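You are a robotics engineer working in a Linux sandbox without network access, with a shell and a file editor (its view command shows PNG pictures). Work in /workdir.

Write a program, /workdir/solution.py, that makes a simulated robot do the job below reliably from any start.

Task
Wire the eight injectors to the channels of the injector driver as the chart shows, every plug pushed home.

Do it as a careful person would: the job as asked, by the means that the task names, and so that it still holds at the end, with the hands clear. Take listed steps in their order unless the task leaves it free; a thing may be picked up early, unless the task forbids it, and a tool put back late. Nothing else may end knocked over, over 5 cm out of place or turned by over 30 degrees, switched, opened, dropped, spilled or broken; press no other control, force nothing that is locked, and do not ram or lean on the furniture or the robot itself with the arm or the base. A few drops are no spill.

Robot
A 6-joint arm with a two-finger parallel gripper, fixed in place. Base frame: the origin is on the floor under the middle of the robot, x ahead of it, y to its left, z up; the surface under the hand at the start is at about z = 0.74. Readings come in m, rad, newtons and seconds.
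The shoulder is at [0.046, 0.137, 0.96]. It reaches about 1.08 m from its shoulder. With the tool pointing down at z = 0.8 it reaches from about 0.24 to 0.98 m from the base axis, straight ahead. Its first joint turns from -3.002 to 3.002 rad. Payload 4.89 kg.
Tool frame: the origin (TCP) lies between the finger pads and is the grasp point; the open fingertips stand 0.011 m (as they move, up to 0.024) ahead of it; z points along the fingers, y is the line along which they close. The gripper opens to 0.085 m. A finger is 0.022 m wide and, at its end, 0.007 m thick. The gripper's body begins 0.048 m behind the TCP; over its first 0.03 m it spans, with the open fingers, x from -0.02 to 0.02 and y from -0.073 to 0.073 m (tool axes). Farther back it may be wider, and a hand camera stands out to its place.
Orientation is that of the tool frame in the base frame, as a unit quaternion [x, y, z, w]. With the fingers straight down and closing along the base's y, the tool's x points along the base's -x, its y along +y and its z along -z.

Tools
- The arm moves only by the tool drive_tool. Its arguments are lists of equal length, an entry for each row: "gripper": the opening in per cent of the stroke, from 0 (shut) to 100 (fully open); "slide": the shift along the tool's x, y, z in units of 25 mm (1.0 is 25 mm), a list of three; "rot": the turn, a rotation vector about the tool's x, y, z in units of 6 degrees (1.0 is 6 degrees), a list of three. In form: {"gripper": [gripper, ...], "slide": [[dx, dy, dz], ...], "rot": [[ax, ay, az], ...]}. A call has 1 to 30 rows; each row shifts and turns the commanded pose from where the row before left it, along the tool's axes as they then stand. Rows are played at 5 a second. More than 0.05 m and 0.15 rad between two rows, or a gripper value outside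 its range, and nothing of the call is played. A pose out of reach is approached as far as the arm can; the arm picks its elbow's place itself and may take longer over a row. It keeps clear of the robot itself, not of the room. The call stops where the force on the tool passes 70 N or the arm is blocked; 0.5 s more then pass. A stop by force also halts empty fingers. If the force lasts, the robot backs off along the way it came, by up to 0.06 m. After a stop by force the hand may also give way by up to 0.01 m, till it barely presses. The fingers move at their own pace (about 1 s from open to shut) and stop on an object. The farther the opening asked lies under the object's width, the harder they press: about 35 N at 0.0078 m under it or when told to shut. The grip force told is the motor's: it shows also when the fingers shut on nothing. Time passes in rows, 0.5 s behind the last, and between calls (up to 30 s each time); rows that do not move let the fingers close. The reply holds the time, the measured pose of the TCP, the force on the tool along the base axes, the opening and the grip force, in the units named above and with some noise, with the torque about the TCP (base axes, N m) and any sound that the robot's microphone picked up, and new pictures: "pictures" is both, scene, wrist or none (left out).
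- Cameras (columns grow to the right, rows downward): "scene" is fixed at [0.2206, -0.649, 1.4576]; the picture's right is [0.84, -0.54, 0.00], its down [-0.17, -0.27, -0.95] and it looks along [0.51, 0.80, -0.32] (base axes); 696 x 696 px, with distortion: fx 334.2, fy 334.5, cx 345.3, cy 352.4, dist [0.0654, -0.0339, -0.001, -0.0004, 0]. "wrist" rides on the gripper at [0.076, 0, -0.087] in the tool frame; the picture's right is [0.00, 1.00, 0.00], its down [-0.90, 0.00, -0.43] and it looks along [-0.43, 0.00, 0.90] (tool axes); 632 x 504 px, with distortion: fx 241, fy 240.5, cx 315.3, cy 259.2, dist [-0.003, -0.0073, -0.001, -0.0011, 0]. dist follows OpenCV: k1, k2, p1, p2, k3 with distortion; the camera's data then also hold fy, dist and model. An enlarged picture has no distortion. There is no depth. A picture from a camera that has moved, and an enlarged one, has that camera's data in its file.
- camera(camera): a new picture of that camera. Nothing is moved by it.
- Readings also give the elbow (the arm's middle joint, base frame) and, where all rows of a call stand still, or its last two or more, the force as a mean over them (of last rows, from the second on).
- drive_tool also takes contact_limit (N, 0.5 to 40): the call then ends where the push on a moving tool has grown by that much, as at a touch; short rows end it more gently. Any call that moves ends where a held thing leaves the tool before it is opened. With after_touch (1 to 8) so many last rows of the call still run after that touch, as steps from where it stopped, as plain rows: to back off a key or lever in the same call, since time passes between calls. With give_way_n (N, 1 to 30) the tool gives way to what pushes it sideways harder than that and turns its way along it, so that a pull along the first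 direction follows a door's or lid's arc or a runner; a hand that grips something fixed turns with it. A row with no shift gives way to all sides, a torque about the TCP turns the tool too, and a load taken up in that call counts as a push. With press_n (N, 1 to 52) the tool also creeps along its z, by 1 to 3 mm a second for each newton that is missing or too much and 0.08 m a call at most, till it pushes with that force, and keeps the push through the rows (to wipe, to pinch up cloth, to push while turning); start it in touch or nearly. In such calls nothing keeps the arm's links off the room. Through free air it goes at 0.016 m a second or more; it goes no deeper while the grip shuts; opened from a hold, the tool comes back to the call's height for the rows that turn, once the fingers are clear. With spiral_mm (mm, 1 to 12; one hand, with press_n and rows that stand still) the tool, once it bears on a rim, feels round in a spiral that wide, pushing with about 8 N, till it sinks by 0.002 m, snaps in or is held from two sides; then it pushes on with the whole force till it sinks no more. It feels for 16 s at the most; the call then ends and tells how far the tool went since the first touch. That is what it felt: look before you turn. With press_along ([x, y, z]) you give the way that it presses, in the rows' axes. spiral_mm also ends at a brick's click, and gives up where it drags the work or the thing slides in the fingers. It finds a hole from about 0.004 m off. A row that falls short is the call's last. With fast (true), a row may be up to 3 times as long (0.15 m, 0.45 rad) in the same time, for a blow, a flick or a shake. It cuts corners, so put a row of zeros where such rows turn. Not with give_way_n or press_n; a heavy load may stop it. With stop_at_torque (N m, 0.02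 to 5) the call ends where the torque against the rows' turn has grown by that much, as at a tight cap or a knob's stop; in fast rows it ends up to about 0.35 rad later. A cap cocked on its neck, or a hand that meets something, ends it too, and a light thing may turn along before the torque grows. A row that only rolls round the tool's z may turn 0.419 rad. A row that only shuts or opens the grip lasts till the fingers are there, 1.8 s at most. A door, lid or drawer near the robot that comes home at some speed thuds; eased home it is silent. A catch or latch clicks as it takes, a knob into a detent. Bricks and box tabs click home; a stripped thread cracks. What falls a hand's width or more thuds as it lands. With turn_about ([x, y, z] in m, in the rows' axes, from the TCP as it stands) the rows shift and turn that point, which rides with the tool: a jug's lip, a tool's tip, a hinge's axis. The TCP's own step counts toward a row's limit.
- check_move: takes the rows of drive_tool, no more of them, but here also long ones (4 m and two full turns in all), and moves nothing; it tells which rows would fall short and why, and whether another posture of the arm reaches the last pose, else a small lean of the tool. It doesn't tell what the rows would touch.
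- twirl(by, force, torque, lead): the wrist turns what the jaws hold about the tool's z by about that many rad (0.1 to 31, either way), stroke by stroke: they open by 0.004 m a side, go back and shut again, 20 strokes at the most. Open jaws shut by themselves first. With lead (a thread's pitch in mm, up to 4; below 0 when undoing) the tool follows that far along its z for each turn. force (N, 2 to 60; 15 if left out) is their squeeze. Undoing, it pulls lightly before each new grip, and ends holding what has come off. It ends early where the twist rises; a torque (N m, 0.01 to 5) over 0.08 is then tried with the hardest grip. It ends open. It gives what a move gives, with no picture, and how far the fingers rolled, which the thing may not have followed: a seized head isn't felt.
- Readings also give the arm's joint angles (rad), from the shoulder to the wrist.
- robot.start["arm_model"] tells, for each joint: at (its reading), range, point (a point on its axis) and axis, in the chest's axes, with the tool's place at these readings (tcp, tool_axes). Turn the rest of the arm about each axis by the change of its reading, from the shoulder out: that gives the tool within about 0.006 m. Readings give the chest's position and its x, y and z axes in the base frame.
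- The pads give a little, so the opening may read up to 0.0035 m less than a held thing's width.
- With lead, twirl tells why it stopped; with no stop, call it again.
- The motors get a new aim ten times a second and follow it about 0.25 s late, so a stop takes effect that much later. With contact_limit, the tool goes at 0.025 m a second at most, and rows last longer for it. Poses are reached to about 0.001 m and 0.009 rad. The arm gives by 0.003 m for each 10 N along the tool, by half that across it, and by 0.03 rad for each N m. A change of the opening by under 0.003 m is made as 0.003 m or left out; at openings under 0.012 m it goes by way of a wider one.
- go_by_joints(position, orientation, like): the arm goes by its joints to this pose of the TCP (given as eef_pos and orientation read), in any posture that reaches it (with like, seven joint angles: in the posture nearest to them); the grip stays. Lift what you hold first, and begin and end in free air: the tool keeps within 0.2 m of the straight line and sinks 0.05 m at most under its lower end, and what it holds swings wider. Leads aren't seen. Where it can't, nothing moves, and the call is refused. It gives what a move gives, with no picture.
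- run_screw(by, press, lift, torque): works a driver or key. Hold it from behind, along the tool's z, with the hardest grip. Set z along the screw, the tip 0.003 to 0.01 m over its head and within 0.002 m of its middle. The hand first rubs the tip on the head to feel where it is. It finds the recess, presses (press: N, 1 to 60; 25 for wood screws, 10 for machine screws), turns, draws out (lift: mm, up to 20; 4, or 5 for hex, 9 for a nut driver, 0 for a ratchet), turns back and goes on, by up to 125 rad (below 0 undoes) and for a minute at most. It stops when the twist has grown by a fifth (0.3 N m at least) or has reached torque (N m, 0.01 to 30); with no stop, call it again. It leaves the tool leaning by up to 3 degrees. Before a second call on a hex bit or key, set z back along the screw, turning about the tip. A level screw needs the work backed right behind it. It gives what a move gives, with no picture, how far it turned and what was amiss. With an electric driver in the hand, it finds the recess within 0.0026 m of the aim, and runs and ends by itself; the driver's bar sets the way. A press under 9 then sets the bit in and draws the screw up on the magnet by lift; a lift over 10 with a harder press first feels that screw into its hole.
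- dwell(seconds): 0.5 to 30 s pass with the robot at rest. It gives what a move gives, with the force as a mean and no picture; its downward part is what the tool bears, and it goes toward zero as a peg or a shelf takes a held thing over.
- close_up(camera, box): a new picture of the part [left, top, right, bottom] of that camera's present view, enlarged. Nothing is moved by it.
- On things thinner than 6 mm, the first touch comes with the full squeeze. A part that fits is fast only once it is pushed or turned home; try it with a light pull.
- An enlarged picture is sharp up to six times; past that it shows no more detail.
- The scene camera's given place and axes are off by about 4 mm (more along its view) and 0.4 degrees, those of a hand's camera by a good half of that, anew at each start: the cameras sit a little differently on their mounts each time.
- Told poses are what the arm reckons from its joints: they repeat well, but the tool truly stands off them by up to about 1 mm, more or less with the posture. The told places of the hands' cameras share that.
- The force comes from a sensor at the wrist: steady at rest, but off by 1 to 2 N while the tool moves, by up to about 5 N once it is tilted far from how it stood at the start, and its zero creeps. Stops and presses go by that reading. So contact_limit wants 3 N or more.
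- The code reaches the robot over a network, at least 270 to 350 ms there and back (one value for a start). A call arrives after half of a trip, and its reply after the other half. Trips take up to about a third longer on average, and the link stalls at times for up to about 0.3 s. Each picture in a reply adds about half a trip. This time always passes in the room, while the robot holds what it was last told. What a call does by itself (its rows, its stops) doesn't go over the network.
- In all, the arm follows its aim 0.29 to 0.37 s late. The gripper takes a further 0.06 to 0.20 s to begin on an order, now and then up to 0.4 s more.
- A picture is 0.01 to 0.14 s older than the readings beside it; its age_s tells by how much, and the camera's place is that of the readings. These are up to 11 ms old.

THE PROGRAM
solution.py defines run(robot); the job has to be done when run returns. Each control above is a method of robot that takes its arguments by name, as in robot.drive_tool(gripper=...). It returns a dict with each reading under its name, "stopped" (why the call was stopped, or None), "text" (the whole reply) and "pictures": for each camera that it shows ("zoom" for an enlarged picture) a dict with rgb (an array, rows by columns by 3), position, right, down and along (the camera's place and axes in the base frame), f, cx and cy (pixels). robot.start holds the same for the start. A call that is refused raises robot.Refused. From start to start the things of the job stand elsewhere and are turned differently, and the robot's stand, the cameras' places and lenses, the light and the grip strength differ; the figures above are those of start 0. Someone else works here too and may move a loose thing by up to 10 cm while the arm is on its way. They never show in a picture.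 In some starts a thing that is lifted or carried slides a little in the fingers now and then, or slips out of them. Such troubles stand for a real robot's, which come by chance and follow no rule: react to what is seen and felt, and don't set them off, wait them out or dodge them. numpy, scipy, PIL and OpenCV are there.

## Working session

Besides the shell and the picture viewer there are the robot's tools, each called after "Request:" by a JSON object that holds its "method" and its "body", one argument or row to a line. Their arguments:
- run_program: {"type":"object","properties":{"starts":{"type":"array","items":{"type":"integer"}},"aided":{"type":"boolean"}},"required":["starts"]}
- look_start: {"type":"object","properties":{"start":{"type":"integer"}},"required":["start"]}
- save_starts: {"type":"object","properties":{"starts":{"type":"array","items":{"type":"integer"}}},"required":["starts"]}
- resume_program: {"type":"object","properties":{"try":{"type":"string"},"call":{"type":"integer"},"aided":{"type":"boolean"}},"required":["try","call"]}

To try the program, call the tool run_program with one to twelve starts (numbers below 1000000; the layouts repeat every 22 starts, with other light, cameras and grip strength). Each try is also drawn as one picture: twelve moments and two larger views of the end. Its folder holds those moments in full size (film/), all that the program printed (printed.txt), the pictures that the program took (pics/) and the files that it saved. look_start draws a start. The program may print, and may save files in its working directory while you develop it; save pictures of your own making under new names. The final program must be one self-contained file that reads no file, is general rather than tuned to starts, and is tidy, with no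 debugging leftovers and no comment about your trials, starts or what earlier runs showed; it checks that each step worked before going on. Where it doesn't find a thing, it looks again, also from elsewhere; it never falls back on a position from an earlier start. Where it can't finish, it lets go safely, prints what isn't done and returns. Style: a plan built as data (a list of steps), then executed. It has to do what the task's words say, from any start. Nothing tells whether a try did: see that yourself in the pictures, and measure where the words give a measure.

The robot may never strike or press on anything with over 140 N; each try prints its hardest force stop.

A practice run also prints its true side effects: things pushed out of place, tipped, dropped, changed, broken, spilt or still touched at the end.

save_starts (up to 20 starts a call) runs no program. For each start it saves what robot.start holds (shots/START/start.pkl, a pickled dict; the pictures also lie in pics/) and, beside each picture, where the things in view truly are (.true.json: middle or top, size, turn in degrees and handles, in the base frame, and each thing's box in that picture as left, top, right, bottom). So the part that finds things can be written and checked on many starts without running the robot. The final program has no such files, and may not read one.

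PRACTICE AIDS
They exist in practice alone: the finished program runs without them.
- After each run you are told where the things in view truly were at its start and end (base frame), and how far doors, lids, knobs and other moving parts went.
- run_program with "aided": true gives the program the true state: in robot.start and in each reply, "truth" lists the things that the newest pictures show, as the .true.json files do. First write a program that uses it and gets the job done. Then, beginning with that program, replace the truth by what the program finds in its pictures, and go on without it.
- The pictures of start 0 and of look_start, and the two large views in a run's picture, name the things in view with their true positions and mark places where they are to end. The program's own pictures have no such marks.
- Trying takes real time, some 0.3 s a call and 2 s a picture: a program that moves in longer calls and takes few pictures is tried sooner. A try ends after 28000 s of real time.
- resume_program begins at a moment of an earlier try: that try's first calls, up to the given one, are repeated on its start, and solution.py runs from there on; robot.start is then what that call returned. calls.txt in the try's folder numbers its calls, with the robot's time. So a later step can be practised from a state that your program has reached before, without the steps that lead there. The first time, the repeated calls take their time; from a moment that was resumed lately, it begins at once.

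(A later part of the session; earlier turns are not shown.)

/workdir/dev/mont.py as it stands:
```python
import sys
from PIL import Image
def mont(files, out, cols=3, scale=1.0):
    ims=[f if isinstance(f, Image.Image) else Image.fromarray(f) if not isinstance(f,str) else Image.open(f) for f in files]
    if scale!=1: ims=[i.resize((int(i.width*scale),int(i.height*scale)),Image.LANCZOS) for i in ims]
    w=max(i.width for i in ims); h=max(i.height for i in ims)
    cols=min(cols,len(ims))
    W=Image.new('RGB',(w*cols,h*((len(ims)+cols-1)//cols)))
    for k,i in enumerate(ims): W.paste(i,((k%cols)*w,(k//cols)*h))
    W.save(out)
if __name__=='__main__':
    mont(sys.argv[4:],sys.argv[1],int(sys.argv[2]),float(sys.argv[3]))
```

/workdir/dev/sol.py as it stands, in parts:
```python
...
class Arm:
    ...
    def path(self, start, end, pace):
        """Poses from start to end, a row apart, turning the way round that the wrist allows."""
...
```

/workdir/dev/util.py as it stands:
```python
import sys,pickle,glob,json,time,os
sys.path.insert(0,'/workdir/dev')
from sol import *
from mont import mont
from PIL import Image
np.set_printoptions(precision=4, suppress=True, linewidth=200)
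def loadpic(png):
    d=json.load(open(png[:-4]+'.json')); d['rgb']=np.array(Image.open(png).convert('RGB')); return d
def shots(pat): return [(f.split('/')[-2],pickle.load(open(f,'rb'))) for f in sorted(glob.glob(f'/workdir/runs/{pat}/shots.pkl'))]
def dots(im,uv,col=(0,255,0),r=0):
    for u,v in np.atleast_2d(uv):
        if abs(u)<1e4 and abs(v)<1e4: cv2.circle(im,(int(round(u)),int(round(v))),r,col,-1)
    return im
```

Request:
{"method": "run_program", "body": {
  "starts": [3,4,7,9,10,13],
  "aided": true
}}

```text
start 3: the program ran to its end; ended at 22 s after 14 calls; force stops 0; side effects: none; picture: runs/009_start3/film.png
truly, at the start (base frame, m): red injector lead middle [0.366, 0.379, 0.744]; red pin plug middle [0.449, 0.298, 0.746], turned -103.0 degrees; red flat plug middle [0.455, 0.34, 0.746], turned -103.0 degrees; blue injector lead middle [0.28, 0.456, 0.743]; blue pin plug middle [0.342, 0.36, 0.746], turned -137.0 degrees; blue flat plug middle [0.37, 0.391, 0.746], turned -137.0 degrees; yellow injector lead middle [0.389, 0.623, 0.743]; yellow pin plug middle [0.432, 0.518, 0.746], turned -147.0 degrees; yellow flat plug middle [0.466, 0.544, 0.746], turned -147.0 degrees; green injector lead middle [0.482, 0.71, 0.743]; green pin plug middle [0.498, 0.598, 0.746], turned -161.0 degrees; green flat plug middle [0.537, 0.614, 0.746], turned -161.0 degrees; white injector lead middle [0.686, -0.046, 0.743]; white pin plug middle [0.617, 0.045, 0.746], turned 26.0 degrees; white flat plug middle [0.656, 0.061, 0.746], turned 26.0 degrees; orange injector lead middle [0.835, -0.052, 0.743]
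truly, at the end (base frame, m): red injector lead middle [0.366, 0.379, 0.744]; red pin plug middle [0.449, 0.298, 0.746], turned -103.0 degrees; red flat plug middle [0.455, 0.34, 0.746], turned -103.0 degrees; blue injector lead middle [0.28, 0.456, 0.743]; blue pin plug middle [0.342, 0.36, 0.746], turned -137.0 degrees; blue flat plug middle [0.37, 0.391, 0.746], turned -137.0 degrees; yellow injector lead middle [0.389, 0.623, 0.743]; yellow pin plug middle [0.432, 0.518, 0.746], turned -147.0 degrees; yellow flat plug middle [0.466, 0.544, 0.746], turned -147.0 degrees; green injector lead middle [0.482, 0.71, 0.743]; green pin plug middle [0.498, 0.598, 0.746], turned -161.0 degrees; green flat plug middle [0.537, 0.614, 0.746], turned -161.0 degrees; white injector lead middle [0.686, -0.046, 0.743]; white pin plug middle [0.617, 0.045, 0.746], turned 26.0 degrees; white flat plug middle [0.656, 0.061, 0.746], turned 26.0 degrees; orange injector lead middle [0.835, -0.052, 0.743]
[0.602 0.265 0.74 ] 46.0 0.51

start 4: the program ran to its end; ended at 21 s after 14 calls; force stops 0; side effects: none; picture: runs/009_start4/film.png
truly, at the start (base frame, m): red injector lead middle [0.253, 0.358, 0.743]; red pin plug middle [0.356, 0.312, 0.746], turned -103.0 degrees; red flat plug middle [0.363, 0.353, 0.746], turned -104.0 degrees; blue injector lead middle [0.312, 0.543, 0.743]; blue pin plug middle [0.383, 0.454, 0.746], turned -131.0 degrees; blue flat plug middle [0.408, 0.488, 0.746], turned -131.0 degrees; yellow injector lead middle [0.347, 0.631, 0.743]; yellow pin plug middle [0.417, 0.544, 0.746], turned -133.0 degrees; yellow flat plug middle [0.436, 0.567, 0.746], turned -135.0 degrees; green injector lead middle [0.376,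 0.696, 0.743]; green pin plug middle [0.468, 0.631, 0.746], turned -116.0 degrees; green flat plug middle [0.483, 0.667, 0.746], turned -115.0 degrees; white injector lead middle [0.817, -0.019, 0.744]; white pin plug middle [0.704, 0.003, 0.746], turned 70.0 degrees; white flat plug middle [0.724, 0.036, 0.746], turned 70.0 degrees; orange injector lead middle [0.708, 0.031, 0.747]
truly, at the end (base frame, m): red injector lead middle [0.253, 0.358, 0.743]; red pin plug middle [0.356, 0.312, 0.746], turned -103.0 degrees; red flat plug middle [0.363, 0.353, 0.746], turned -104.0 degrees; blue injector lead middle [0.312, 0.543, 0.743]; blue pin plug middle [0.383, 0.454, 0.746], turned -131.0 degrees; blue flat plug middle [0.408, 0.488, 0.746], turned -131.0 degrees; yellow injector lead middle [0.347, 0.631, 0.743]; yellow pin plug middle [0.417, 0.544, 0.746], turned -133.0 degrees; yellow flat plug middle [0.436, 0.567, 0.746], turned -135.0 degrees; green injector lead middle [0.376, 0.696, 0.743]; green pin plug middle [0.468, 0.631, 0.746], turned -116.0 degrees; green flat plug middle [0.483, 0.667, 0.746], turned -115.0 degrees; white injector lead middle [0.817, -0.019, 0.744]; white pin plug middle [0.704, 0.003, 0.746], turned 70.0 degrees; white flat plug middle [0.724, 0.036, 0.746], turned 70.0 degrees; orange injector lead middle [0.708, 0.031, 0.747]
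[0.57  0.296 0.74 ] 42.0 0.53

start 7: the program ran to its end; ended at 21 s after 14 calls; force stops 0; side effects: none; picture: runs/009_start7/film.png
truly, at the start (base frame, m): red injector lead middle [0.283, 0.34, 0.743]; red pin plug middle [0.363, 0.259, 0.746], turned -125.0 degrees; red flat plug middle [0.384, 0.295, 0.746], turned -125.0 degrees; blue injector lead middle [0.347, 0.515, 0.744]; blue pin plug middle [0.375, 0.402, 0.746], turned -158.0 degrees; blue flat plug middle [0.392, 0.42, 0.747], turned -167.0 degrees; yellow injector lead middle [0.399, 0.517, 0.744]; yellow pin plug middle [0.465, 0.425, 0.746], turned -135.0 degrees; yellow flat plug middle [0.492, 0.457, 0.746], turned -134.0 degrees; green injector lead middle [0.448, 0.617, 0.743]; green pin plug middle [0.494, 0.514, 0.746], turned -145.0 degrees; green flat plug middle [0.527, 0.54, 0.746], turned -145.0 degrees; white injector lead middle [0.708, -0.145, 0.743]; white pin plug middle [0.625, -0.067, 0.746], turned 36.0 degrees; white flat plug middle [0.661, -0.044, 0.746], turned 36.0 degrees; orange injector lead middle [0.779, -0.005, 0.743]
truly, at the end (base frame, m): red injector lead middle [0.283, 0.34, 0.743]; red pin plug middle [0.363, 0.259, 0.746], turned -125.0 degrees; red flat plug middle [0.384, 0.295, 0.746], turned -125.0 degrees; blue injector lead middle [0.347, 0.515, 0.744]; blue pin plug middle [0.375, 0.402, 0.746], turned -158.0 degrees; blue flat plug middle [0.392, 0.42, 0.747], turned -167.0 degrees; yellow injector lead middle [0.399, 0.517, 0.744]; yellow pin plug middle [0.465, 0.425, 0.746], turned -135.0 degrees; yellow flat plug middle [0.492, 0.457, 0.746], turned -134.0 degrees; green injector lead middle [0.448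, 0.617, 0.743]; green pin plug middle [0.494, 0.514, 0.746], turned -145.0 degrees; green flat plug middle [0.527, 0.54, 0.746], turned -145.0 degrees; white injector lead middle [0.708, -0.145, 0.743]; white pin plug middle [0.625, -0.067, 0.746], turned 36.0 degrees; white flat plug middle [0.661, -0.044, 0.746], turned 36.0 degrees; orange injector lead middle [0.779, -0.005, 0.743]
[0.6   0.195 0.74 ] 45.0 0.66

start 9: the program crashed; ended at 2 s after 1 calls; force stops 0; side effects: none; picture: runs/009_start9/film.png
truly, at the start (base frame, m): red injector lead middle [0.428, 0.502, 0.743]; red pin plug middle [0.477, 0.4, 0.746], turned -144.0 degrees; red flat plug middle [0.509, 0.427, 0.746], turned -144.0 degrees; blue injector lead middle [0.45, 0.568, 0.743]; blue pin plug middle [0.514, 0.475, 0.746], turned -135.0 degrees; blue flat plug middle [0.542, 0.506, 0.746], turned -135.0 degrees; yellow injector lead middle [0.492, 0.63, 0.743]; yellow pin plug middle [0.563, 0.541, 0.746], turned -130.0 degrees; yellow flat plug middle [0.588, 0.575, 0.746], turned -130.0 degrees; green injector lead middle [0.541, 0.691, 0.743]; green pin plug middle [0.612, 0.602, 0.746], turned -131.0 degrees; green flat plug middle [0.637, 0.636, 0.746], turned -131.0 degrees; white injector lead middle [0.837, -0.026, 0.743]; white pin plug middle [0.787, 0.076, 0.746], turned 15.0 degrees; white flat plug middle [0.828, 0.084, 0.746], turned 15.0 degrees; orange injector lead middle [0.975, 0.021, 0.743]
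truly, at the end (base frame, m): red injector lead middle [0.428, 0.502, 0.743]; red pin plug middle [0.477, 0.4, 0.746], turned -144.0 degrees; red flat plug middle [0.509, 0.427, 0.746], turned -144.0 degrees; blue injector lead middle [0.45, 0.568, 0.743]; blue pin plug middle [0.514, 0.475, 0.746], turned -135.0 degrees; blue flat plug middle [0.542, 0.506, 0.746], turned -135.0 degrees; yellow injector lead middle [0.492, 0.63, 0.743]; yellow pin plug middle [0.563, 0.541, 0.746], turned -130.0 degrees; yellow flat plug middle [0.588, 0.575, 0.746], turned -130.0 degrees; green injector lead middle [0.541, 0.691, 0.743]; green pin plug middle [0.612, 0.602, 0.746], turned -131.0 degrees; green flat plug middle [0.637, 0.636, 0.746], turned -131.0 degrees; white injector lead middle [0.837, -0.026, 0.743]; white pin plug middle [0.787, 0.076, 0.746], turned 15.0 degrees; white flat plug middle [0.828, 0.084, 0.746], turned 15.0 degrees; orange injector lead middle [0.975, 0.021, 0.743]
Traceback (most recent call last):
  File "solution.py", line 387, in run
    arm.go(hand_pose(0.45*level(az) + 1.26*UP, az, deg(10)), rest=1, pictures='wrist')
    ~~~~~~^^^^^^^^^^^^^^^^^^^^^^^^^^^^^^^^^^^^^^^^^^^^^^^^^^^^^^^^^^^^^^^^^^^^^^^^^^^^
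  File "solution.py", line 300, in go
    raise Setback("the arm fell short")
<run_path>.Setback: the arm fell short

start 10: the program ran to its end; ended at 21 s after 14 calls; force stops 0; side effects: none; picture: runs/009_start10/film.png
truly, at the start (base frame, m): red injector lead middle [0.555, -0.06, 0.744]; red pin plug middle [0.46, -0.109, 0.746], turned 116.0 degrees; red flat plug middle [0.481, -0.145, 0.746], turned 116.0 degrees; blue injector lead middle [0.582, 0.035, 0.743]; blue pin plug middle [0.494, -0.036, 0.746], turned 140.0 degrees; blue flat plug middle [0.528, -0.061, 0.746], turned 140.0 degrees; yellow injector lead middle [0.733, -0.02, 0.743]; yellow pin plug middle [0.68, -0.121, 0.746], turned 163.0 degrees; yellow flat plug middle [0.721, -0.13, 0.746], turned 163.0 degrees; green injector lead middle [0.746, -0.253, 0.743]; green pin plug middle [0.712, -0.361, 0.746], turned 173.0 degrees; green flat plug middle [0.754, -0.363, 0.746], turned 173.0 degrees; white injector lead middle [0.173, -0.413, 0.743]; white pin plug middle [0.209, -0.306, 0.746], turned -29.0 degrees; white flat plug middle [0.244, -0.329, 0.746], turned -29.0 degrees; orange injector lead middle [0.15, -0.524, 0.743]
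truly, at the end (base frame, m): red injector lead middle [0.555, -0.06, 0.744]; red pin plug middle [0.46, -0.109, 0.746], turned 116.0 degrees; red flat plug middle [0.481, -0.145, 0.746], turned 116.0 degrees; blue injector lead middle [0.582, 0.035, 0.743]; blue pin plug middle [0.494, -0.036, 0.746], turned 140.0 degrees; blue flat plug middle [0.528, -0.061, 0.746], turned 140.0 degrees; yellow injector lead middle [0.733, -0.02, 0.743]; yellow pin plug middle [0.68, -0.121, 0.746], turned 163.0 degrees; yellow flat plug middle [0.721, -0.13, 0.746], turned 163.0 degrees; green injector lead middle [0.746, -0.253, 0.743]; green pin plug middle [0.712, -0.361, 0.746], turned 173.0 degrees; green flat plug middle [0.754, -0.363, 0.746], turned 173.0 degrees; white injector lead middle [0.173, -0.413, 0.743]; white pin plug middle [0.209, -0.306, 0.746], turned -29.0 degrees; white flat plug middle [0.244, -0.329, 0.746], turned -29.0 degrees; orange injector lead middle [0.15, -0.524, 0.743]
[ 0.443 -0.285  0.74 ] -46.0 0.66

start 13: the program ran to its end; ended at 21 s after 14 calls; force stops 0; side effects: none; picture: runs/009_start13/film.png
truly, at the start (base frame, m): red injector lead middle [0.329, 0.396, 0.743]; red pin plug middle [0.429, 0.342, 0.746], turned -108.0 degrees; red flat plug middle [0.439, 0.383, 0.746], turned -108.0 degrees; blue injector lead middle [0.387, 0.486, 0.743]; blue pin plug middle [0.485, 0.428, 0.746], turned -110.0 degrees; blue flat plug middle [0.496, 0.469, 0.746], turned -110.0 degrees; yellow injector lead middle [0.477, 0.582, 0.743]; yellow pin plug middle [0.545, 0.491, 0.746], turned -133.0 degrees; yellow flat plug middle [0.571, 0.524, 0.746], turned -133.0 degrees; green injector lead middle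 [0.548, 0.677, 0.743]; green pin plug middle [0.629, 0.596, 0.746], turned -124.0 degrees; green flat plug middle [0.65, 0.633, 0.746], turned -124.0 degrees; white injector lead middle [0.93, -0.084, 0.743]; white pin plug middle [0.834, -0.023, 0.746], turned 47.0 degrees; white flat plug middle [0.865, 0.005, 0.746], turned 47.0 degrees; orange injector lead middle [0.815, 0.049, 0.743]
truly, at the end (base frame, m): red injector lead middle [0.329, 0.396, 0.743]; red pin plug middle [0.429, 0.342, 0.746], turned -108.0 degrees; red flat plug middle [0.439, 0.383, 0.746], turned -108.0 degrees; blue injector lead middle [0.387, 0.486, 0.743]; blue pin plug middle [0.485, 0.428, 0.746], turned -110.0 degrees; blue flat plug middle [0.496, 0.469, 0.746], turned -110.0 degrees; yellow injector lead middle [0.477, 0.582, 0.743]; yellow pin plug middle [0.545, 0.491, 0.746], turned -133.0 degrees; yellow flat plug middle [0.571, 0.524, 0.746], turned -133.0 degrees; green injector lead middle [0.548, 0.677, 0.743]; green pin plug middle [0.629, 0.596, 0.746], turned -124.0 degrees; green flat plug middle [0.65, 0.633, 0.746], turned -124.0 degrees; white injector lead middle [0.93, -0.084, 0.743]; white pin plug middle [0.834, -0.023, 0.746], turned 47.0 degrees; white flat plug middle [0.865, 0.005, 0.746], turned 47.0 degrees; orange injector lead middle [0.815, 0.049, 0.743]
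[0.675 0.264 0.74 ] 47.0 0.43
```

```bash
cd /workdir; python3 - <<'EOF'
import sys; sys.path.insert(0,'/workdir/dev')
from util import *
S=shots('009*'); print([n for n,s in S])
s=dict(S)['009_start13']; t=dict(S)['009_start7']
mont([s[k]['rgb'] for k in ('chart','inj','rings','fingers','right')]+[t['hand']['rgb'][:504]],'pics/a.png')
EOF
```

```text
['009_start10', '009_start13', '009_start3', '009_start4', '009_start7']
```

View /workdir/pics/a.png

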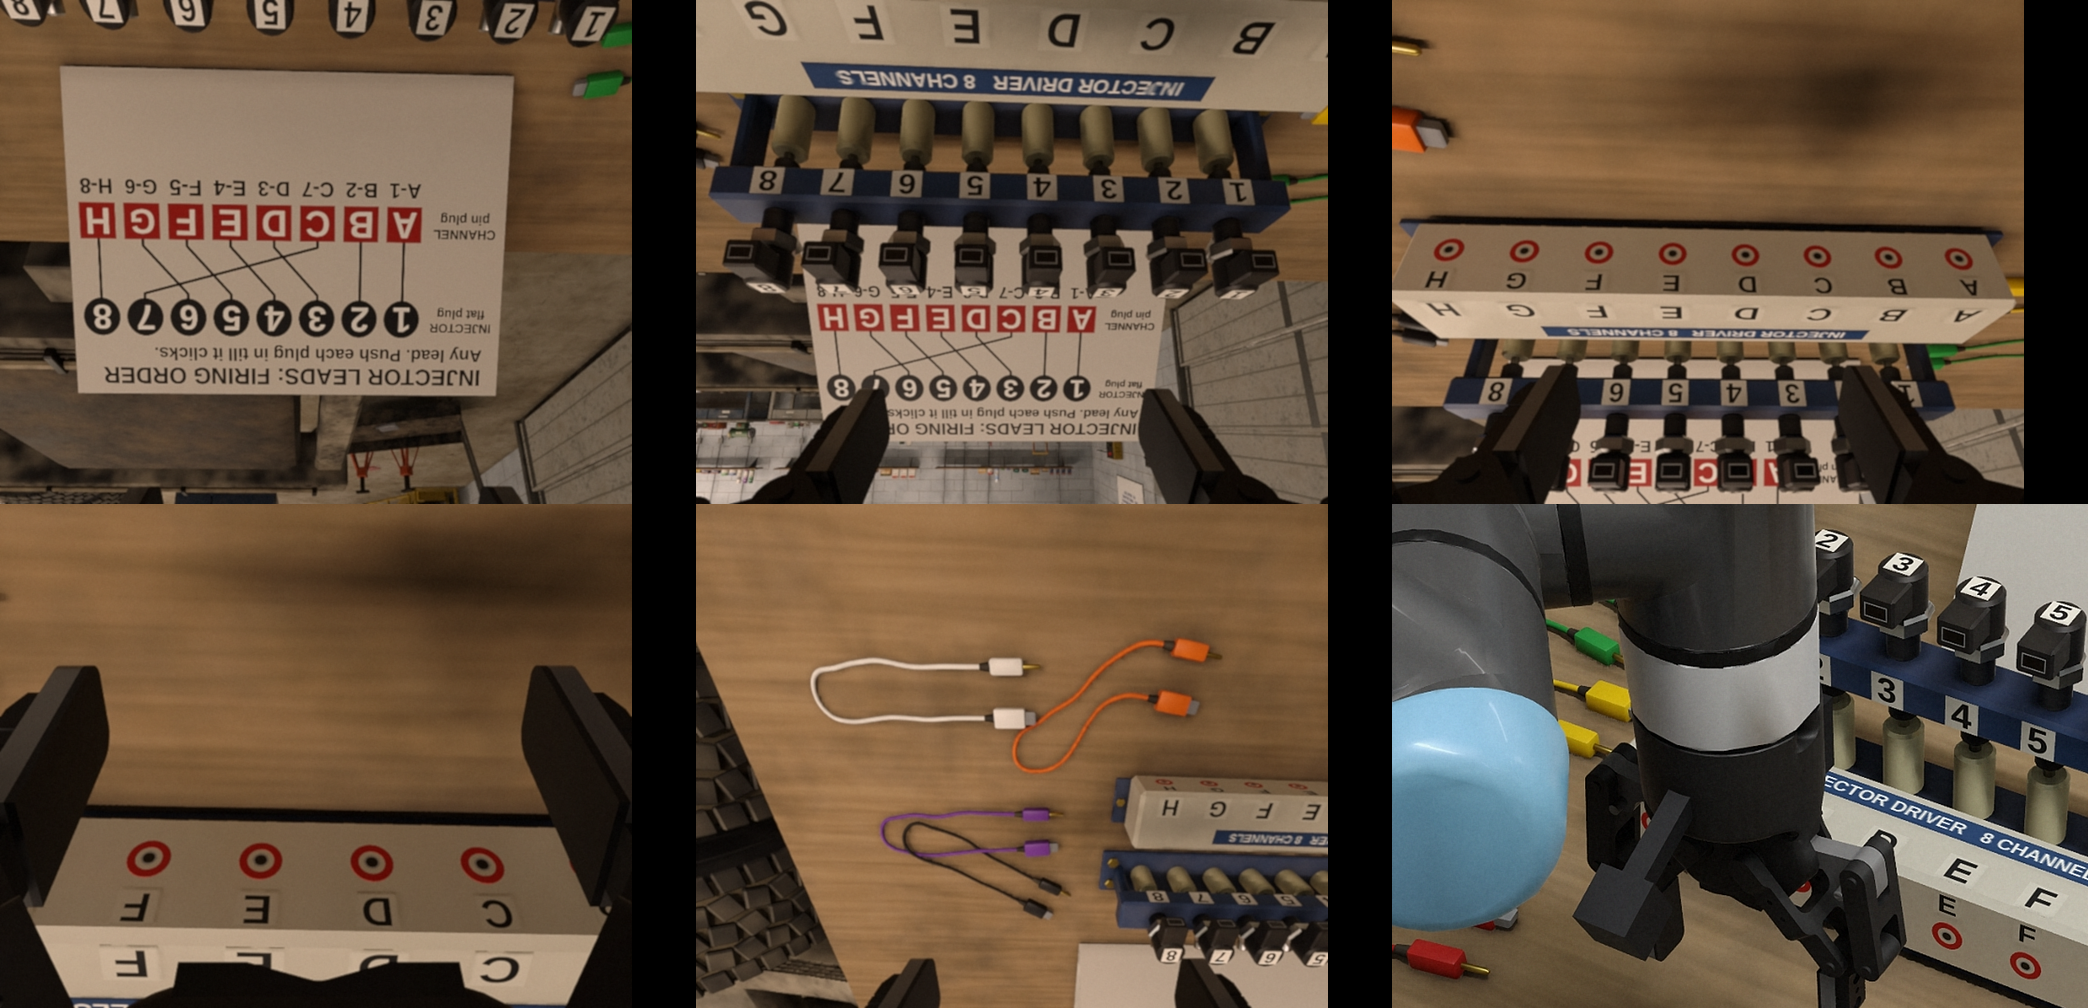

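```bash
cd /workdir && cat src/00_head.py src/10_geometry.py
```

```text
"""Wires eight injectors to the channels of their driver as the chart shows."""

from dataclasses import dataclass, field, replace
from functools import cached_property

import cv2
import numpy as np
from scipy import ndimage, optimize
from scipy.spatial.transform import Rotation


# --------------------------------------------------------------------------- geometry

UP = np.array([0.0, 0.0, 1.0])
MM = 0.001


def unit(vector):
    return vector / np.linalg.norm(vector, axis=-1, keepdims=True)


def wrap(angle):
    return (angle + np.pi) % (2 * np.pi) - np.pi


def level(heading):
    """The level unit vector with this heading."""
    return np.array([np.cos(heading), np.sin(heading), 0.0])


def attitude(heading, pitch=0.0, roll=0.0):
    """Axes (columns: ahead, left, up) of a thing whose nose is raised by pitch; takes arrays too."""
    angles = np.stack(np.broadcast_arrays(heading, -np.asarray(pitch), roll), -1)
    return Rotation.from_euler("ZYX", angles).as_matrix()


def grid(*axes):
    """All combinations of the values, one a row."""
    return np.stack(np.meshgrid(*axes, indexing="ij"), -1).reshape(-1, len(axes))


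def span(half, step):
    count = int(round(half / step))
    return np.arange(-count, count + 1) * step


def along_line(corners, step):
    """Points along a polyline and the line's direction at each."""
    corners = np.asarray(corners, float)
    points, directions = [], []
    for a, b in zip(corners, corners[1:]):
        count = max(1, int(round(np.linalg.norm(b - a) / step)))
        points.append(a + (np.arange(count)[:, None] + 0.5) / count * (b - a))
        directions.append(np.tile(unit(b - a), (count, 1)))
    return np.vstack(points), np.vstack(directions)


class Frame:
    """An origin and axes (columns) in the base frame."""

    def __init__(self, origin, axes):
        self.origin, self.axes = np.asarray(origin, float), np.asarray(axes, float)

    def to_base(self, points):
        return self.origin + np.asarray(points, float) @ self.axes.T

    def from_base(self, points):
        return (np.asarray(points, float) - self.origin) @ self.axes

    @property
    def ahead(self):
        return self.axes[:, 0]

    @property
    def heading(self):
        return float(np.arctan2(self.axes[1, 0], self.axes[0, 0]))

    @property
    def pitch(self):
        return float(np.arcsin(self.axes[2, 0]))


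# --------------------------------------------------------------------------- pictures

class View:
    """A picture with its camera; shift corrects the camera's place (along right, down, along)."""

    def __init__(self, picture, shift=(0.0, 0.0, 0.0)):
        self.rgb = picture.get("rgb")
        self.axes = np.array([picture["right"], picture["down"], picture["along"]], float).T
        self.eye = np.asarray(picture["position"], float) + self.axes @ np.asarray(shift)
        self.focal = np.array([picture["f"], picture.get("fy", picture["f"])], float)
        self.centre = np.array([picture["cx"], picture["cy"]], float)
        self.dist = picture.get("dist")

    def project(self, points):
        local = (np.asarray(points) - self.eye) @ self.axes
        xy = local[..., :2] / np.maximum(local[..., 2:], 1e-3)
        if self.dist is not None:
            k1, k2, p1, p2, k3 = self.dist
            x, y = xy[..., 0], xy[..., 1]
            r2 = np.minimum(x * x + y * y, 3.5)
            gain = 1 + r2 * (k1 + r2 * (k2 + r2 * k3))
            xy = np.stack([x * gain + 2 * p1 * x * y + p2 * (r2 + 2 * x * x),
                           y * gain + p1 * (r2 + 2 * y * y) + 2 * p2 * x * y], -1)
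        return xy * self.focal + self.centre

    def inside(self, pixels, margin=1):
        size = np.array(self.rgb.shape[1::-1])
        return np.all((pixels >= margin) & (pixels <= size - 1 - margin), -1)

    def scale(self, point):
        """Pixels to the metre at that point."""
        return self.focal[0] / ((point - self.eye) @ self.axes[:, 2])

    def normals(self, points, directions):
        """Pixels of the points of an edge, and the edge's normals in the picture."""
        pixels = self.project(points)
        tangent = unit(self.project(points + 1e-4 * directions) - pixels + 1e-12)
        return pixels, np.stack([-tangent[..., 1], tangent[..., 0]], -1)

    @cached_property
    def tone(self):
        """Logarithmic colours, in which light and colour cast are mere offsets."""
        return np.log(cv2.GaussianBlur(self.rgb.astype(np.float32), (0, 0), 0.8) + 12.0)

    def flat(self, frame, rows, columns, image=None):
        """The picture as it lies in the frame's xy plane, and where that plane is in view."""
        pixels = self.project(frame.to_base(grid(rows, columns, [0.0])))
        pixels = pixels.reshape(len(rows), len(columns), 2)
        return sample(self.tone if image is None else image, pixels), self.inside(pixels)


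def sample(image, pixels):
    """The image's values at an array of (column, row) places."""
    places = np.clip(pixels, -1e4, 1e4).astype(np.float32).reshape(-1, 2)
    width = 1024
    padded = np.resize(places, (-(-len(places) // width), width, 2))
    values = cv2.remap(image, padded, None, cv2.INTER_LINEAR, borderMode=cv2.BORDER_REPLICATE)
    return values.reshape(-1, *image.shape[2:])[:len(places)].reshape(pixels.shape[:-1] + image.shape[2:])


def fit_edges(view, model, start, sigma, reaches, floor=0.02):
    """Moves a model onto the picture's edges.

    model(values) gives points on its edges, their directions and, for each, the way the tone
    changes across it (zeros for any way). sigma tells how far each value may stray from start, and
    reaches how many pixels each round searches. Returns the values and the share of edges found.
    """
    start, sigma = np.asarray(start, float), np.asarray(sigma, float)
    values, found = start.copy(), 0.0
    for reach in reaches:
        points, directions, change = model(values)
        pixels, normals = view.normals(points, directions)
        steps = span(reach + 1, 0.5)
        profile = sample(view.tone, pixels[:, None] + steps[:, None] * normals[:, None])
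        slope = profile[:, 2:] - profile[:, :-2]
        strength = np.where(change.any(1)[:, None], np.einsum("nsc,nc->ns", slope, change),
                            np.linalg.norm(slope, axis=2))
        steps = steps[1:-1]
        peak = (strength[:, 1:-1] >= strength[:, :-2]) & (strength[:, 1:-1] > strength[:, 2:])
        merit = peak * np.sqrt(np.maximum(strength[:, 1:-1], 0)) * np.exp(-(steps[1:-1] / reach) ** 2)
        best = 1 + merit.argmax(1)
        before, top, after = (strength[np.arange(len(best)), best + k] for k in (-1, 0, 1))
        offset = steps[best] + 0.25 * (before - after) / np.minimum(before - 2 * top + after, -1e-9)
        valid = (merit.max(1) > 0) & (top > floor) & view.inside(pixels, 2)
        offset = np.where(valid, offset, 0.0)
        trust = valid * np.minimum(top / (4 * floor), 1.0)
        jacobian = np.stack([
            np.sum((view.project(model(values + 1e-3 * sigma * axis)[0]) - pixels) * normals, 1) * 1e3
            for axis in np.eye(len(values))], 1)
        step = np.zeros(len(values))
        for tolerance in (1.0, 0.5, 0.3, 0.3):
            miss = (offset - jacobian @ step) / max(tolerance * reach, 0.7)
            weight = trust / (1 + miss ** 2) ** 2 * 0.1
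            step = np.linalg.solve(jacobian.T @ (jacobian * weight[:, None]) + np.eye(len(values)),
                                   jacobian.T @ (weight * offset) - (values - start) / sigma)
        values = values + step * sigma
        found = float(np.mean(valid & (np.abs(offset - jacobian @ step) < 1.5)))
    return values, found
```

```bash
cd /workdir && cat src/20_arm.py src/30_rig.py dev/survey2.py dev/util.py dev/build.sh; ls runs; nproc; free -g
```

```text
# --------------------------------------------------------------------------- the arm
# A pose of the hand is a Frame at the TCP: ahead is the way the camera faces, up is up the fingers.

TOOL_AXES = np.diag([-1.0, 1.0, -1.0])
STROKE = 0.0853
ROW_SHIFT, ROW_TURN = 0.048, 0.14
UPPER_ARM, FOREARM, WRIST_SIDE, WRIST_AHEAD, HAND_LENGTH = 0.425, 0.392, 0.134, 0.100, 0.242


class Setback(Exception):
    """A step did not work as planned."""


def hand_pose(place, heading, pitch=0.0, roll=0.0):
    """Fingers down, rolled about the heading, then leaning forward by pitch."""
    return Frame(place, Rotation.from_euler("ZXY", [heading, roll, -pitch]).as_matrix())


def shifted(pose, shift):
    return Frame(pose.origin + shift, pose.axes)


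class Arm:
    """Drives the hand to poses in the base frame and takes pictures with its camera."""

    def __init__(self, robot):
        self.robot = robot
        self.reading = robot.start
        model = robot.start["arm_model"]
        self.shoulder = np.array(model["point"][0]) + robot.start["chest position"]
        self.wrist_range = model["range"][-1][1]
        self.aim = self.pose
        self.opening = STROKE
        self.sounds = []
        self.lens = {k: v for k, v in robot.start["pictures"]["wrist"].items() if k != "rgb"}
        self.picture_size = np.array(robot.start["pictures"]["wrist"]["rgb"].shape[1::-1])
        start = Frame(self.pose.origin, np.array(model["tool_axes"]).T @ TOOL_AXES)
        camera = View(self.lens)
        self.mount = Frame(start.from_base(camera.eye), start.axes.T @ camera.axes)
        self.camera_shift = np.zeros(3)

    @property
    def pose(self):
        axes = Rotation.from_quat(self.reading["orientation"]).as_matrix()
        return Frame(self.reading["eef_pos"], axes @ TOOL_AXES)

    @property
    def force(self):
        return np.array(self.reading.get("mean force", self.reading["force"]))

    @property
    def width(self):
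        return self.reading["width"]

    def posture(self, pose):
        """For this pose: the first and the last joint, the reach to spare, the wrist's joint centres."""
        wrist = pose.to_base([0, 0, HAND_LENGTH])
        out = wrist - self.shoulder
        base = np.arctan2(out[1], out[0]) - np.arcsin(min(1.0, WRIST_SIDE / np.hypot(*out[:2])))
        side = level(base + np.pi / 2)
        ahead = unit(np.cross(side, pose.axes[:, 2]))
        twist = np.arctan2(ahead @ pose.axes[:, 1], ahead @ pose.axes[:, 0])
        joints = [wrist, wrist - WRIST_AHEAD * ahead, wrist - WRIST_AHEAD * ahead - WRIST_SIDE * side]
        return base, twist, UPPER_ARM + FOREARM - np.linalg.norm(joints[2] - self.shoulder), np.array(joints)

    def reaches(self, pose, spare=0.006):
        _, twist, reach, _ = self.posture(pose)
        return spare < reach < 0.62 and abs(twist) < self.wrist_range - 0.06

    def path(self, start, end, pace):
        """Poses from start to end, a row apart, turning the way round that the wrist allows."""
        first, last = (Rotation.from_matrix(pose.axes).as_euler("ZXY") for pose in (start, end))
        (base0, twist0, *_), (base1, twist1, *_) = self.posture(start), self.posture(end)
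        expected = (base1 - base0) - (twist1 - twist0)
        turn = last - first
        turn[0] = expected + wrap(turn[0] - expected)
        shift = end.origin - start.origin
        turned = np.hypot(abs(turn[0]) + abs(turn[1] * np.sin(first[2])), np.linalg.norm(turn[1:]))
        count = max(1, int(np.ceil(max(np.linalg.norm(shift) / pace, turned / ROW_TURN))))
        return [Frame(start.origin + part * shift, Rotation.from_euler("ZXY", first + part * turn).as_matrix())
                for part in np.arange(1, count + 1) / count]

    def move(self, *poses, opening=None, pace=ROW_SHIFT, rest=0, **options):
        """Goes through the poses in straight lines, then rests some rows. False if it was stopped."""
        if opening is not None:
            self.opening = opening
        steps = [self.aim]
        for pose in poses:
            steps += self.path(steps[-1], pose, pace)
        steps += [steps[-1]] * rest
        for first in range(0, len(steps) - 1, 30):
            pairs = list(zip(steps[first:first + 30], steps[first + 1:first + 31]))
            self.note(self.robot.drive_tool(
                gripper=[min(100.0, 100 * self.opening / STROKE)] * len(pairs),
                slide=[(TOOL_AXES @ a.from_base(b.origin) / 0.025).tolist() for a, b in pairs],
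                rot=[(TOOL_AXES @ Rotation.from_matrix(a.axes.T @ b.axes).as_rotvec(degrees=True) / 6).tolist()
                     for a, b in pairs], **options))
            self.aim = pairs[-1][1]
            if self.reading["stopped"]:
                self.aim = self.pose
                return False
        self.correct_aim()
        return True

    def correct_aim(self):
        """Keeps the reckoned aim from drifting off the arm's own, which shows where nothing pushes."""
        if np.linalg.norm(self.force) < 2.0:
            turn = Rotation.from_matrix(self.pose.axes @ self.aim.axes.T).as_rotvec()
            self.aim = Frame(self.aim.origin + 0.3 * (self.pose.origin - self.aim.origin),
                             Rotation.from_rotvec(0.3 * turn).as_matrix() @ self.aim.axes)

    def go(self, *poses, **options):
        """A move through free air, which has to arrive."""
        if not self.move(*poses, **options):
            raise Setback(f"the arm stopped: {self.reading['stopped']}")
        if np.linalg.norm(self.pose.origin - poses[-1].origin) > 0.005:
            self.aim = self.pose
            raise Setback("the arm fell short")

    def note(self, reading):
        self.reading = reading
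        self.sounds += [line for line in reading["text"].splitlines() if line.startswith("heard")]

    def camera_at(self, pose):
        """The hand camera, without a picture, as it stands in this pose."""
        right, down, along = (pose.axes @ self.mount.axes).T
        place = pose.to_base(self.mount.origin)
        return View({**self.lens, "position": place, "right": right, "down": down, "along": along},
                    self.camera_shift)

    def look(self, points, margin=0.0):
        """An enlarged picture that holds the points with a margin (in metres) round them."""
        camera = self.camera_at(self.pose)
        points = np.atleast_2d(points)
        pixels = camera.project(points)
        low, high = pixels.min(0), pixels.max(0)
        size = high - low + 2 * margin * abs(camera.scale(points.mean(0)))
        size = self.picture_size * np.clip(np.max(size / self.picture_size), 1 / 6, 1)
        corner = np.clip((low + high - size) / 2, 0, self.picture_size - size)
        reply = self.robot.close_up(camera="wrist", box=[int(v) for v in (*corner, *(corner + size))])
        return View(reply["pictures"]["zoom"], self.camera_shift)


# --------------------------------------------------------------------------- the rig
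# Its frame stands on the table under the middle of the driver's front: x into the sockets, y to
# the left (channel A, injector 1), z up.

TABLE_Z = 0.74
CHANNELS = "ABCDEFGH"
SOCKET_Y = (3.5 - np.arange(8)) * 0.046
SOCKET_XZ = {"pin": (0.0, 0.031), "flat": (0.091, 0.147)}
DRIVER_TOP = 0.064
RING_RADII = (0.0053, 0.0082)
GREY = np.ones(3) / np.sqrt(3)
REDDER = np.array([0.0, -1.0, -1.0]) / np.sqrt(2)


def socket_place(kind, index):
    x, z = SOCKET_XZ[kind]
    return np.array([x, SOCKET_Y[index], z])


def spot_driver(view):
    """A rough frame of the rig from the driver's pale top and blue label, and how well they match."""
    step = 0.004
    axis = span(0.9, step)
    plane = Frame([*view.eye[:2], TABLE_Z + DRIVER_TOP], np.eye(3))
    tone, seen = view.flat(plane, axis, axis)
    cues = np.dstack([tone.mean(2), tone[..., 2] - tone[..., 0], seen]).astype(np.float32)
    zones = {"top": grid([0.006, 0.03], np.linspace(-0.18, 0.18, 12)),
             "ends": grid([0.045], [-0.175, -0.15, -0.125, 0.125, 0.15, 0.175]),
             "label": grid([0.045], np.linspace(-0.1, 0.1, 10)),
             "rail": grid([0.11, 0.13], np.linspace(-0.18, 0.18, 8)),
             "table": np.vstack([grid([-0.05], np.linspace(-0.12, 0.12, 6)), grid([0.01, 0.03], [-0.22, 0.22])])}

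    def match(poses):
        cos, sin = np.cos(poses[:, 2:]), np.sin(poses[:, 2:])
        light, blue, share = {}, {}, 1.0
        for name, (x, y) in ((name, zone.T) for name, zone in zones.items()):
            places = np.stack([poses[:, 1:2] + sin * x + cos * y, poses[:, :1] + cos * x - sin * y], -1)
            light[name], blue[name], inside = sample(cues, (places - axis[0]) / step).T
            share = share * inside.mean(0)
        pale, tint = light["top"].mean(0), blue["top"].mean(0)
        tests = [1 - np.abs(light["top"] - pale) / 0.5, 1 - np.abs(blue["top"] - tint) / 0.3,
                 1 - np.abs(light["ends"] - pale) / 0.5, (blue["label"] - tint) / 0.4,
                 (pale - light["rail"]) / 0.8, (blue["rail"] - tint + 0.2) / 0.6, (tint - blue["table"]) / 0.3]
        return share * np.prod([np.clip(test, 0, 1).mean(0) for test in tests], 0) ** 0.5

    bluer = np.where(seen, cues[..., 1] - cv2.blur(cues[..., 1], (15, 15)), 0)[::2, ::2]
    labels = axis[2 * np.column_stack(np.unravel_index(np.argsort(-bluer, None)[:700], bluer.shape))]
    headings = np.radians(np.arange(0, 360, 5))
    poses = np.column_stack([np.repeat(labels, len(headings), 0), np.tile(headings, len(labels))])
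    poses[:, :2] -= 0.045 * np.column_stack([np.cos(poses[:, 2]), np.sin(poses[:, 2])])
    nearby = grid(span(0.012, 0.003), span(0.012, 0.003), np.radians(span(4, 1)))
    poses = (poses[np.argsort(-match(poses))[:12], None] + nearby).reshape(-1, 3)
    scores = match(poses)
    x, y, heading = poses[scores.argmax()]
    return Frame(plane.to_base([x, y, -DRIVER_TOP]), attitude(heading)), float(scores.max())


def run(robot):
    import pickle
    arm = Arm(robot); S = {}; deg = np.radians
    az = np.clip(np.arctan2(*arm.pose.origin[1::-1]), -0.4, 0.4)
    arm.go(hand_pose(0.45*level(az) + 1.26*UP, az, deg(10)), rest=1, pictures='wrist')
    S['over'] = View(arm.reading['pictures']['wrist']); S['truth'] = arm.reading.get('truth')
    rig, q = spot_driver(S['over']); S['rig'] = rig
    print(rig.origin.round(3), np.degrees(rig.heading).round(), round(q, 2))
    def at(x, y, z, pitch, yaw=0): return hand_pose(rig.to_base([x, y, z]), rig.heading + deg(yaw), deg(pitch))
    def look(name, pts, m): S[name] = arm.look(rig.to_base(pts), m); S[name + '_pose'] = arm.pose
    arm.go(at(0.09, 0, 0.45, 42)); look('chart', [[0.22, -0.27, 0.02], [0.22, 0.27, 0.02], [0.36, -0.27, 0.34], [0.36, 0.27, 0.34]], 0.0)
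    arm.go(at(0.0, 0, 0.25, 50)); look('inj', [[0.091, -0.161, 0.147], [0.091, 0.161, 0.147]], 0.025)
    arm.go(at(-0.08, 0, 0.15, 35)); look('rings', [[0, -0.161, 0.031], [0, 0.161, 0.031]], 0.03)
    arm.go(at(-0.14, 0, 0.12, 0))
    S['fingers'] = arm.look(arm.pose.to_base([[-0.011, -0.05, -0.011], [-0.011, 0.05, -0.011], [0.011, 0, 0.012]]), 0.008); S['fingers_pose'] = arm.pose; S['width'] = arm.width
    if robot.start['pictures']['scene']['position'][1] < 0:
        u, v = View(robot.start['pictures']['scene']).project(arm.pose.to_base([0, 0, 0.07]))
        S['hand'] = View(robot.close_up(camera='scene', box=[int(u-60), int(v-60), int(u+60), int(v+60)])['pictures']['zoom'])
    for name, s in (('left', 1), ('right', -1)):
        pose = at(-0.02, s*0.27, 0.32, 10)
        while not arm.reaches(pose, 0.02): pose = hand_pose(pose.origin - 0.01*level(np.arctan2(*pose.origin[1::-1])), pose.heading, pose.pitch)
        arm.go(at(-0.08, s*0.1, 0.28, 10), pose); look(name, [[x, s*y, 0] for x in (-0.23, 0.24) for y in (0.12, 0.48)], 0)
    pickle.dump({k: (dict(rgb=v.rgb, position=v.eye, right=v.axes[:, 0], down=v.axes[:, 1], along=v.axes[:, 2], f=v.focal[0], fy=v.focal[1], cx=v.centre[0], cy=v.centre[1], dist=v.dist) if isinstance(v, View) else (v.origin, v.axes) if isinstance(v, Frame) else v) for k, v in S.items()}, open('shots.pkl', 'wb'))
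import sys,pickle,glob,json,time,os
sys.path.insert(0,'/workdir/dev')
from sol import *
from mont import mont
from PIL import Image
np.set_printoptions(precision=4, suppress=True, linewidth=200)
def loadpic(png):
    d=json.load(open(png[:-4]+'.json')); d['rgb']=np.array(Image.open(png).convert('RGB')); return d
def shots(pat): return [(f.split('/')[-2],pickle.load(open(f,'rb'))) for f in sorted(glob.glob(f'/workdir/runs/{pat}/shots.pkl'))]
def dots(im,uv,col=(0,255,0),r=0):
    for u,v in np.atleast_2d(uv):
        if abs(u)<1e4 and abs(v)<1e4: cv2.circle(im,(int(round(u)),int(round(v))),r,col,-1)
    return im
#!/bin/bash
# usage: dev/build.sh [extra dev files]  -> solution.py
cd /workdir; cat src/*.py "$@" > solution.py; cat src/*.py > dev/sol.py; python3 -m py_compile solution.py
003_start0
004_start0
005_start0
006_start0
007_start0
008_start10
008_start13
008_start15
008_start8
009_start10
009_start13
009_start3
009_start4
009_start7
009_start9
2
               total        used        free      shared  buff/cache   available
Mem:               3           0           3           0           0           3
Swap:              0           0           0
```

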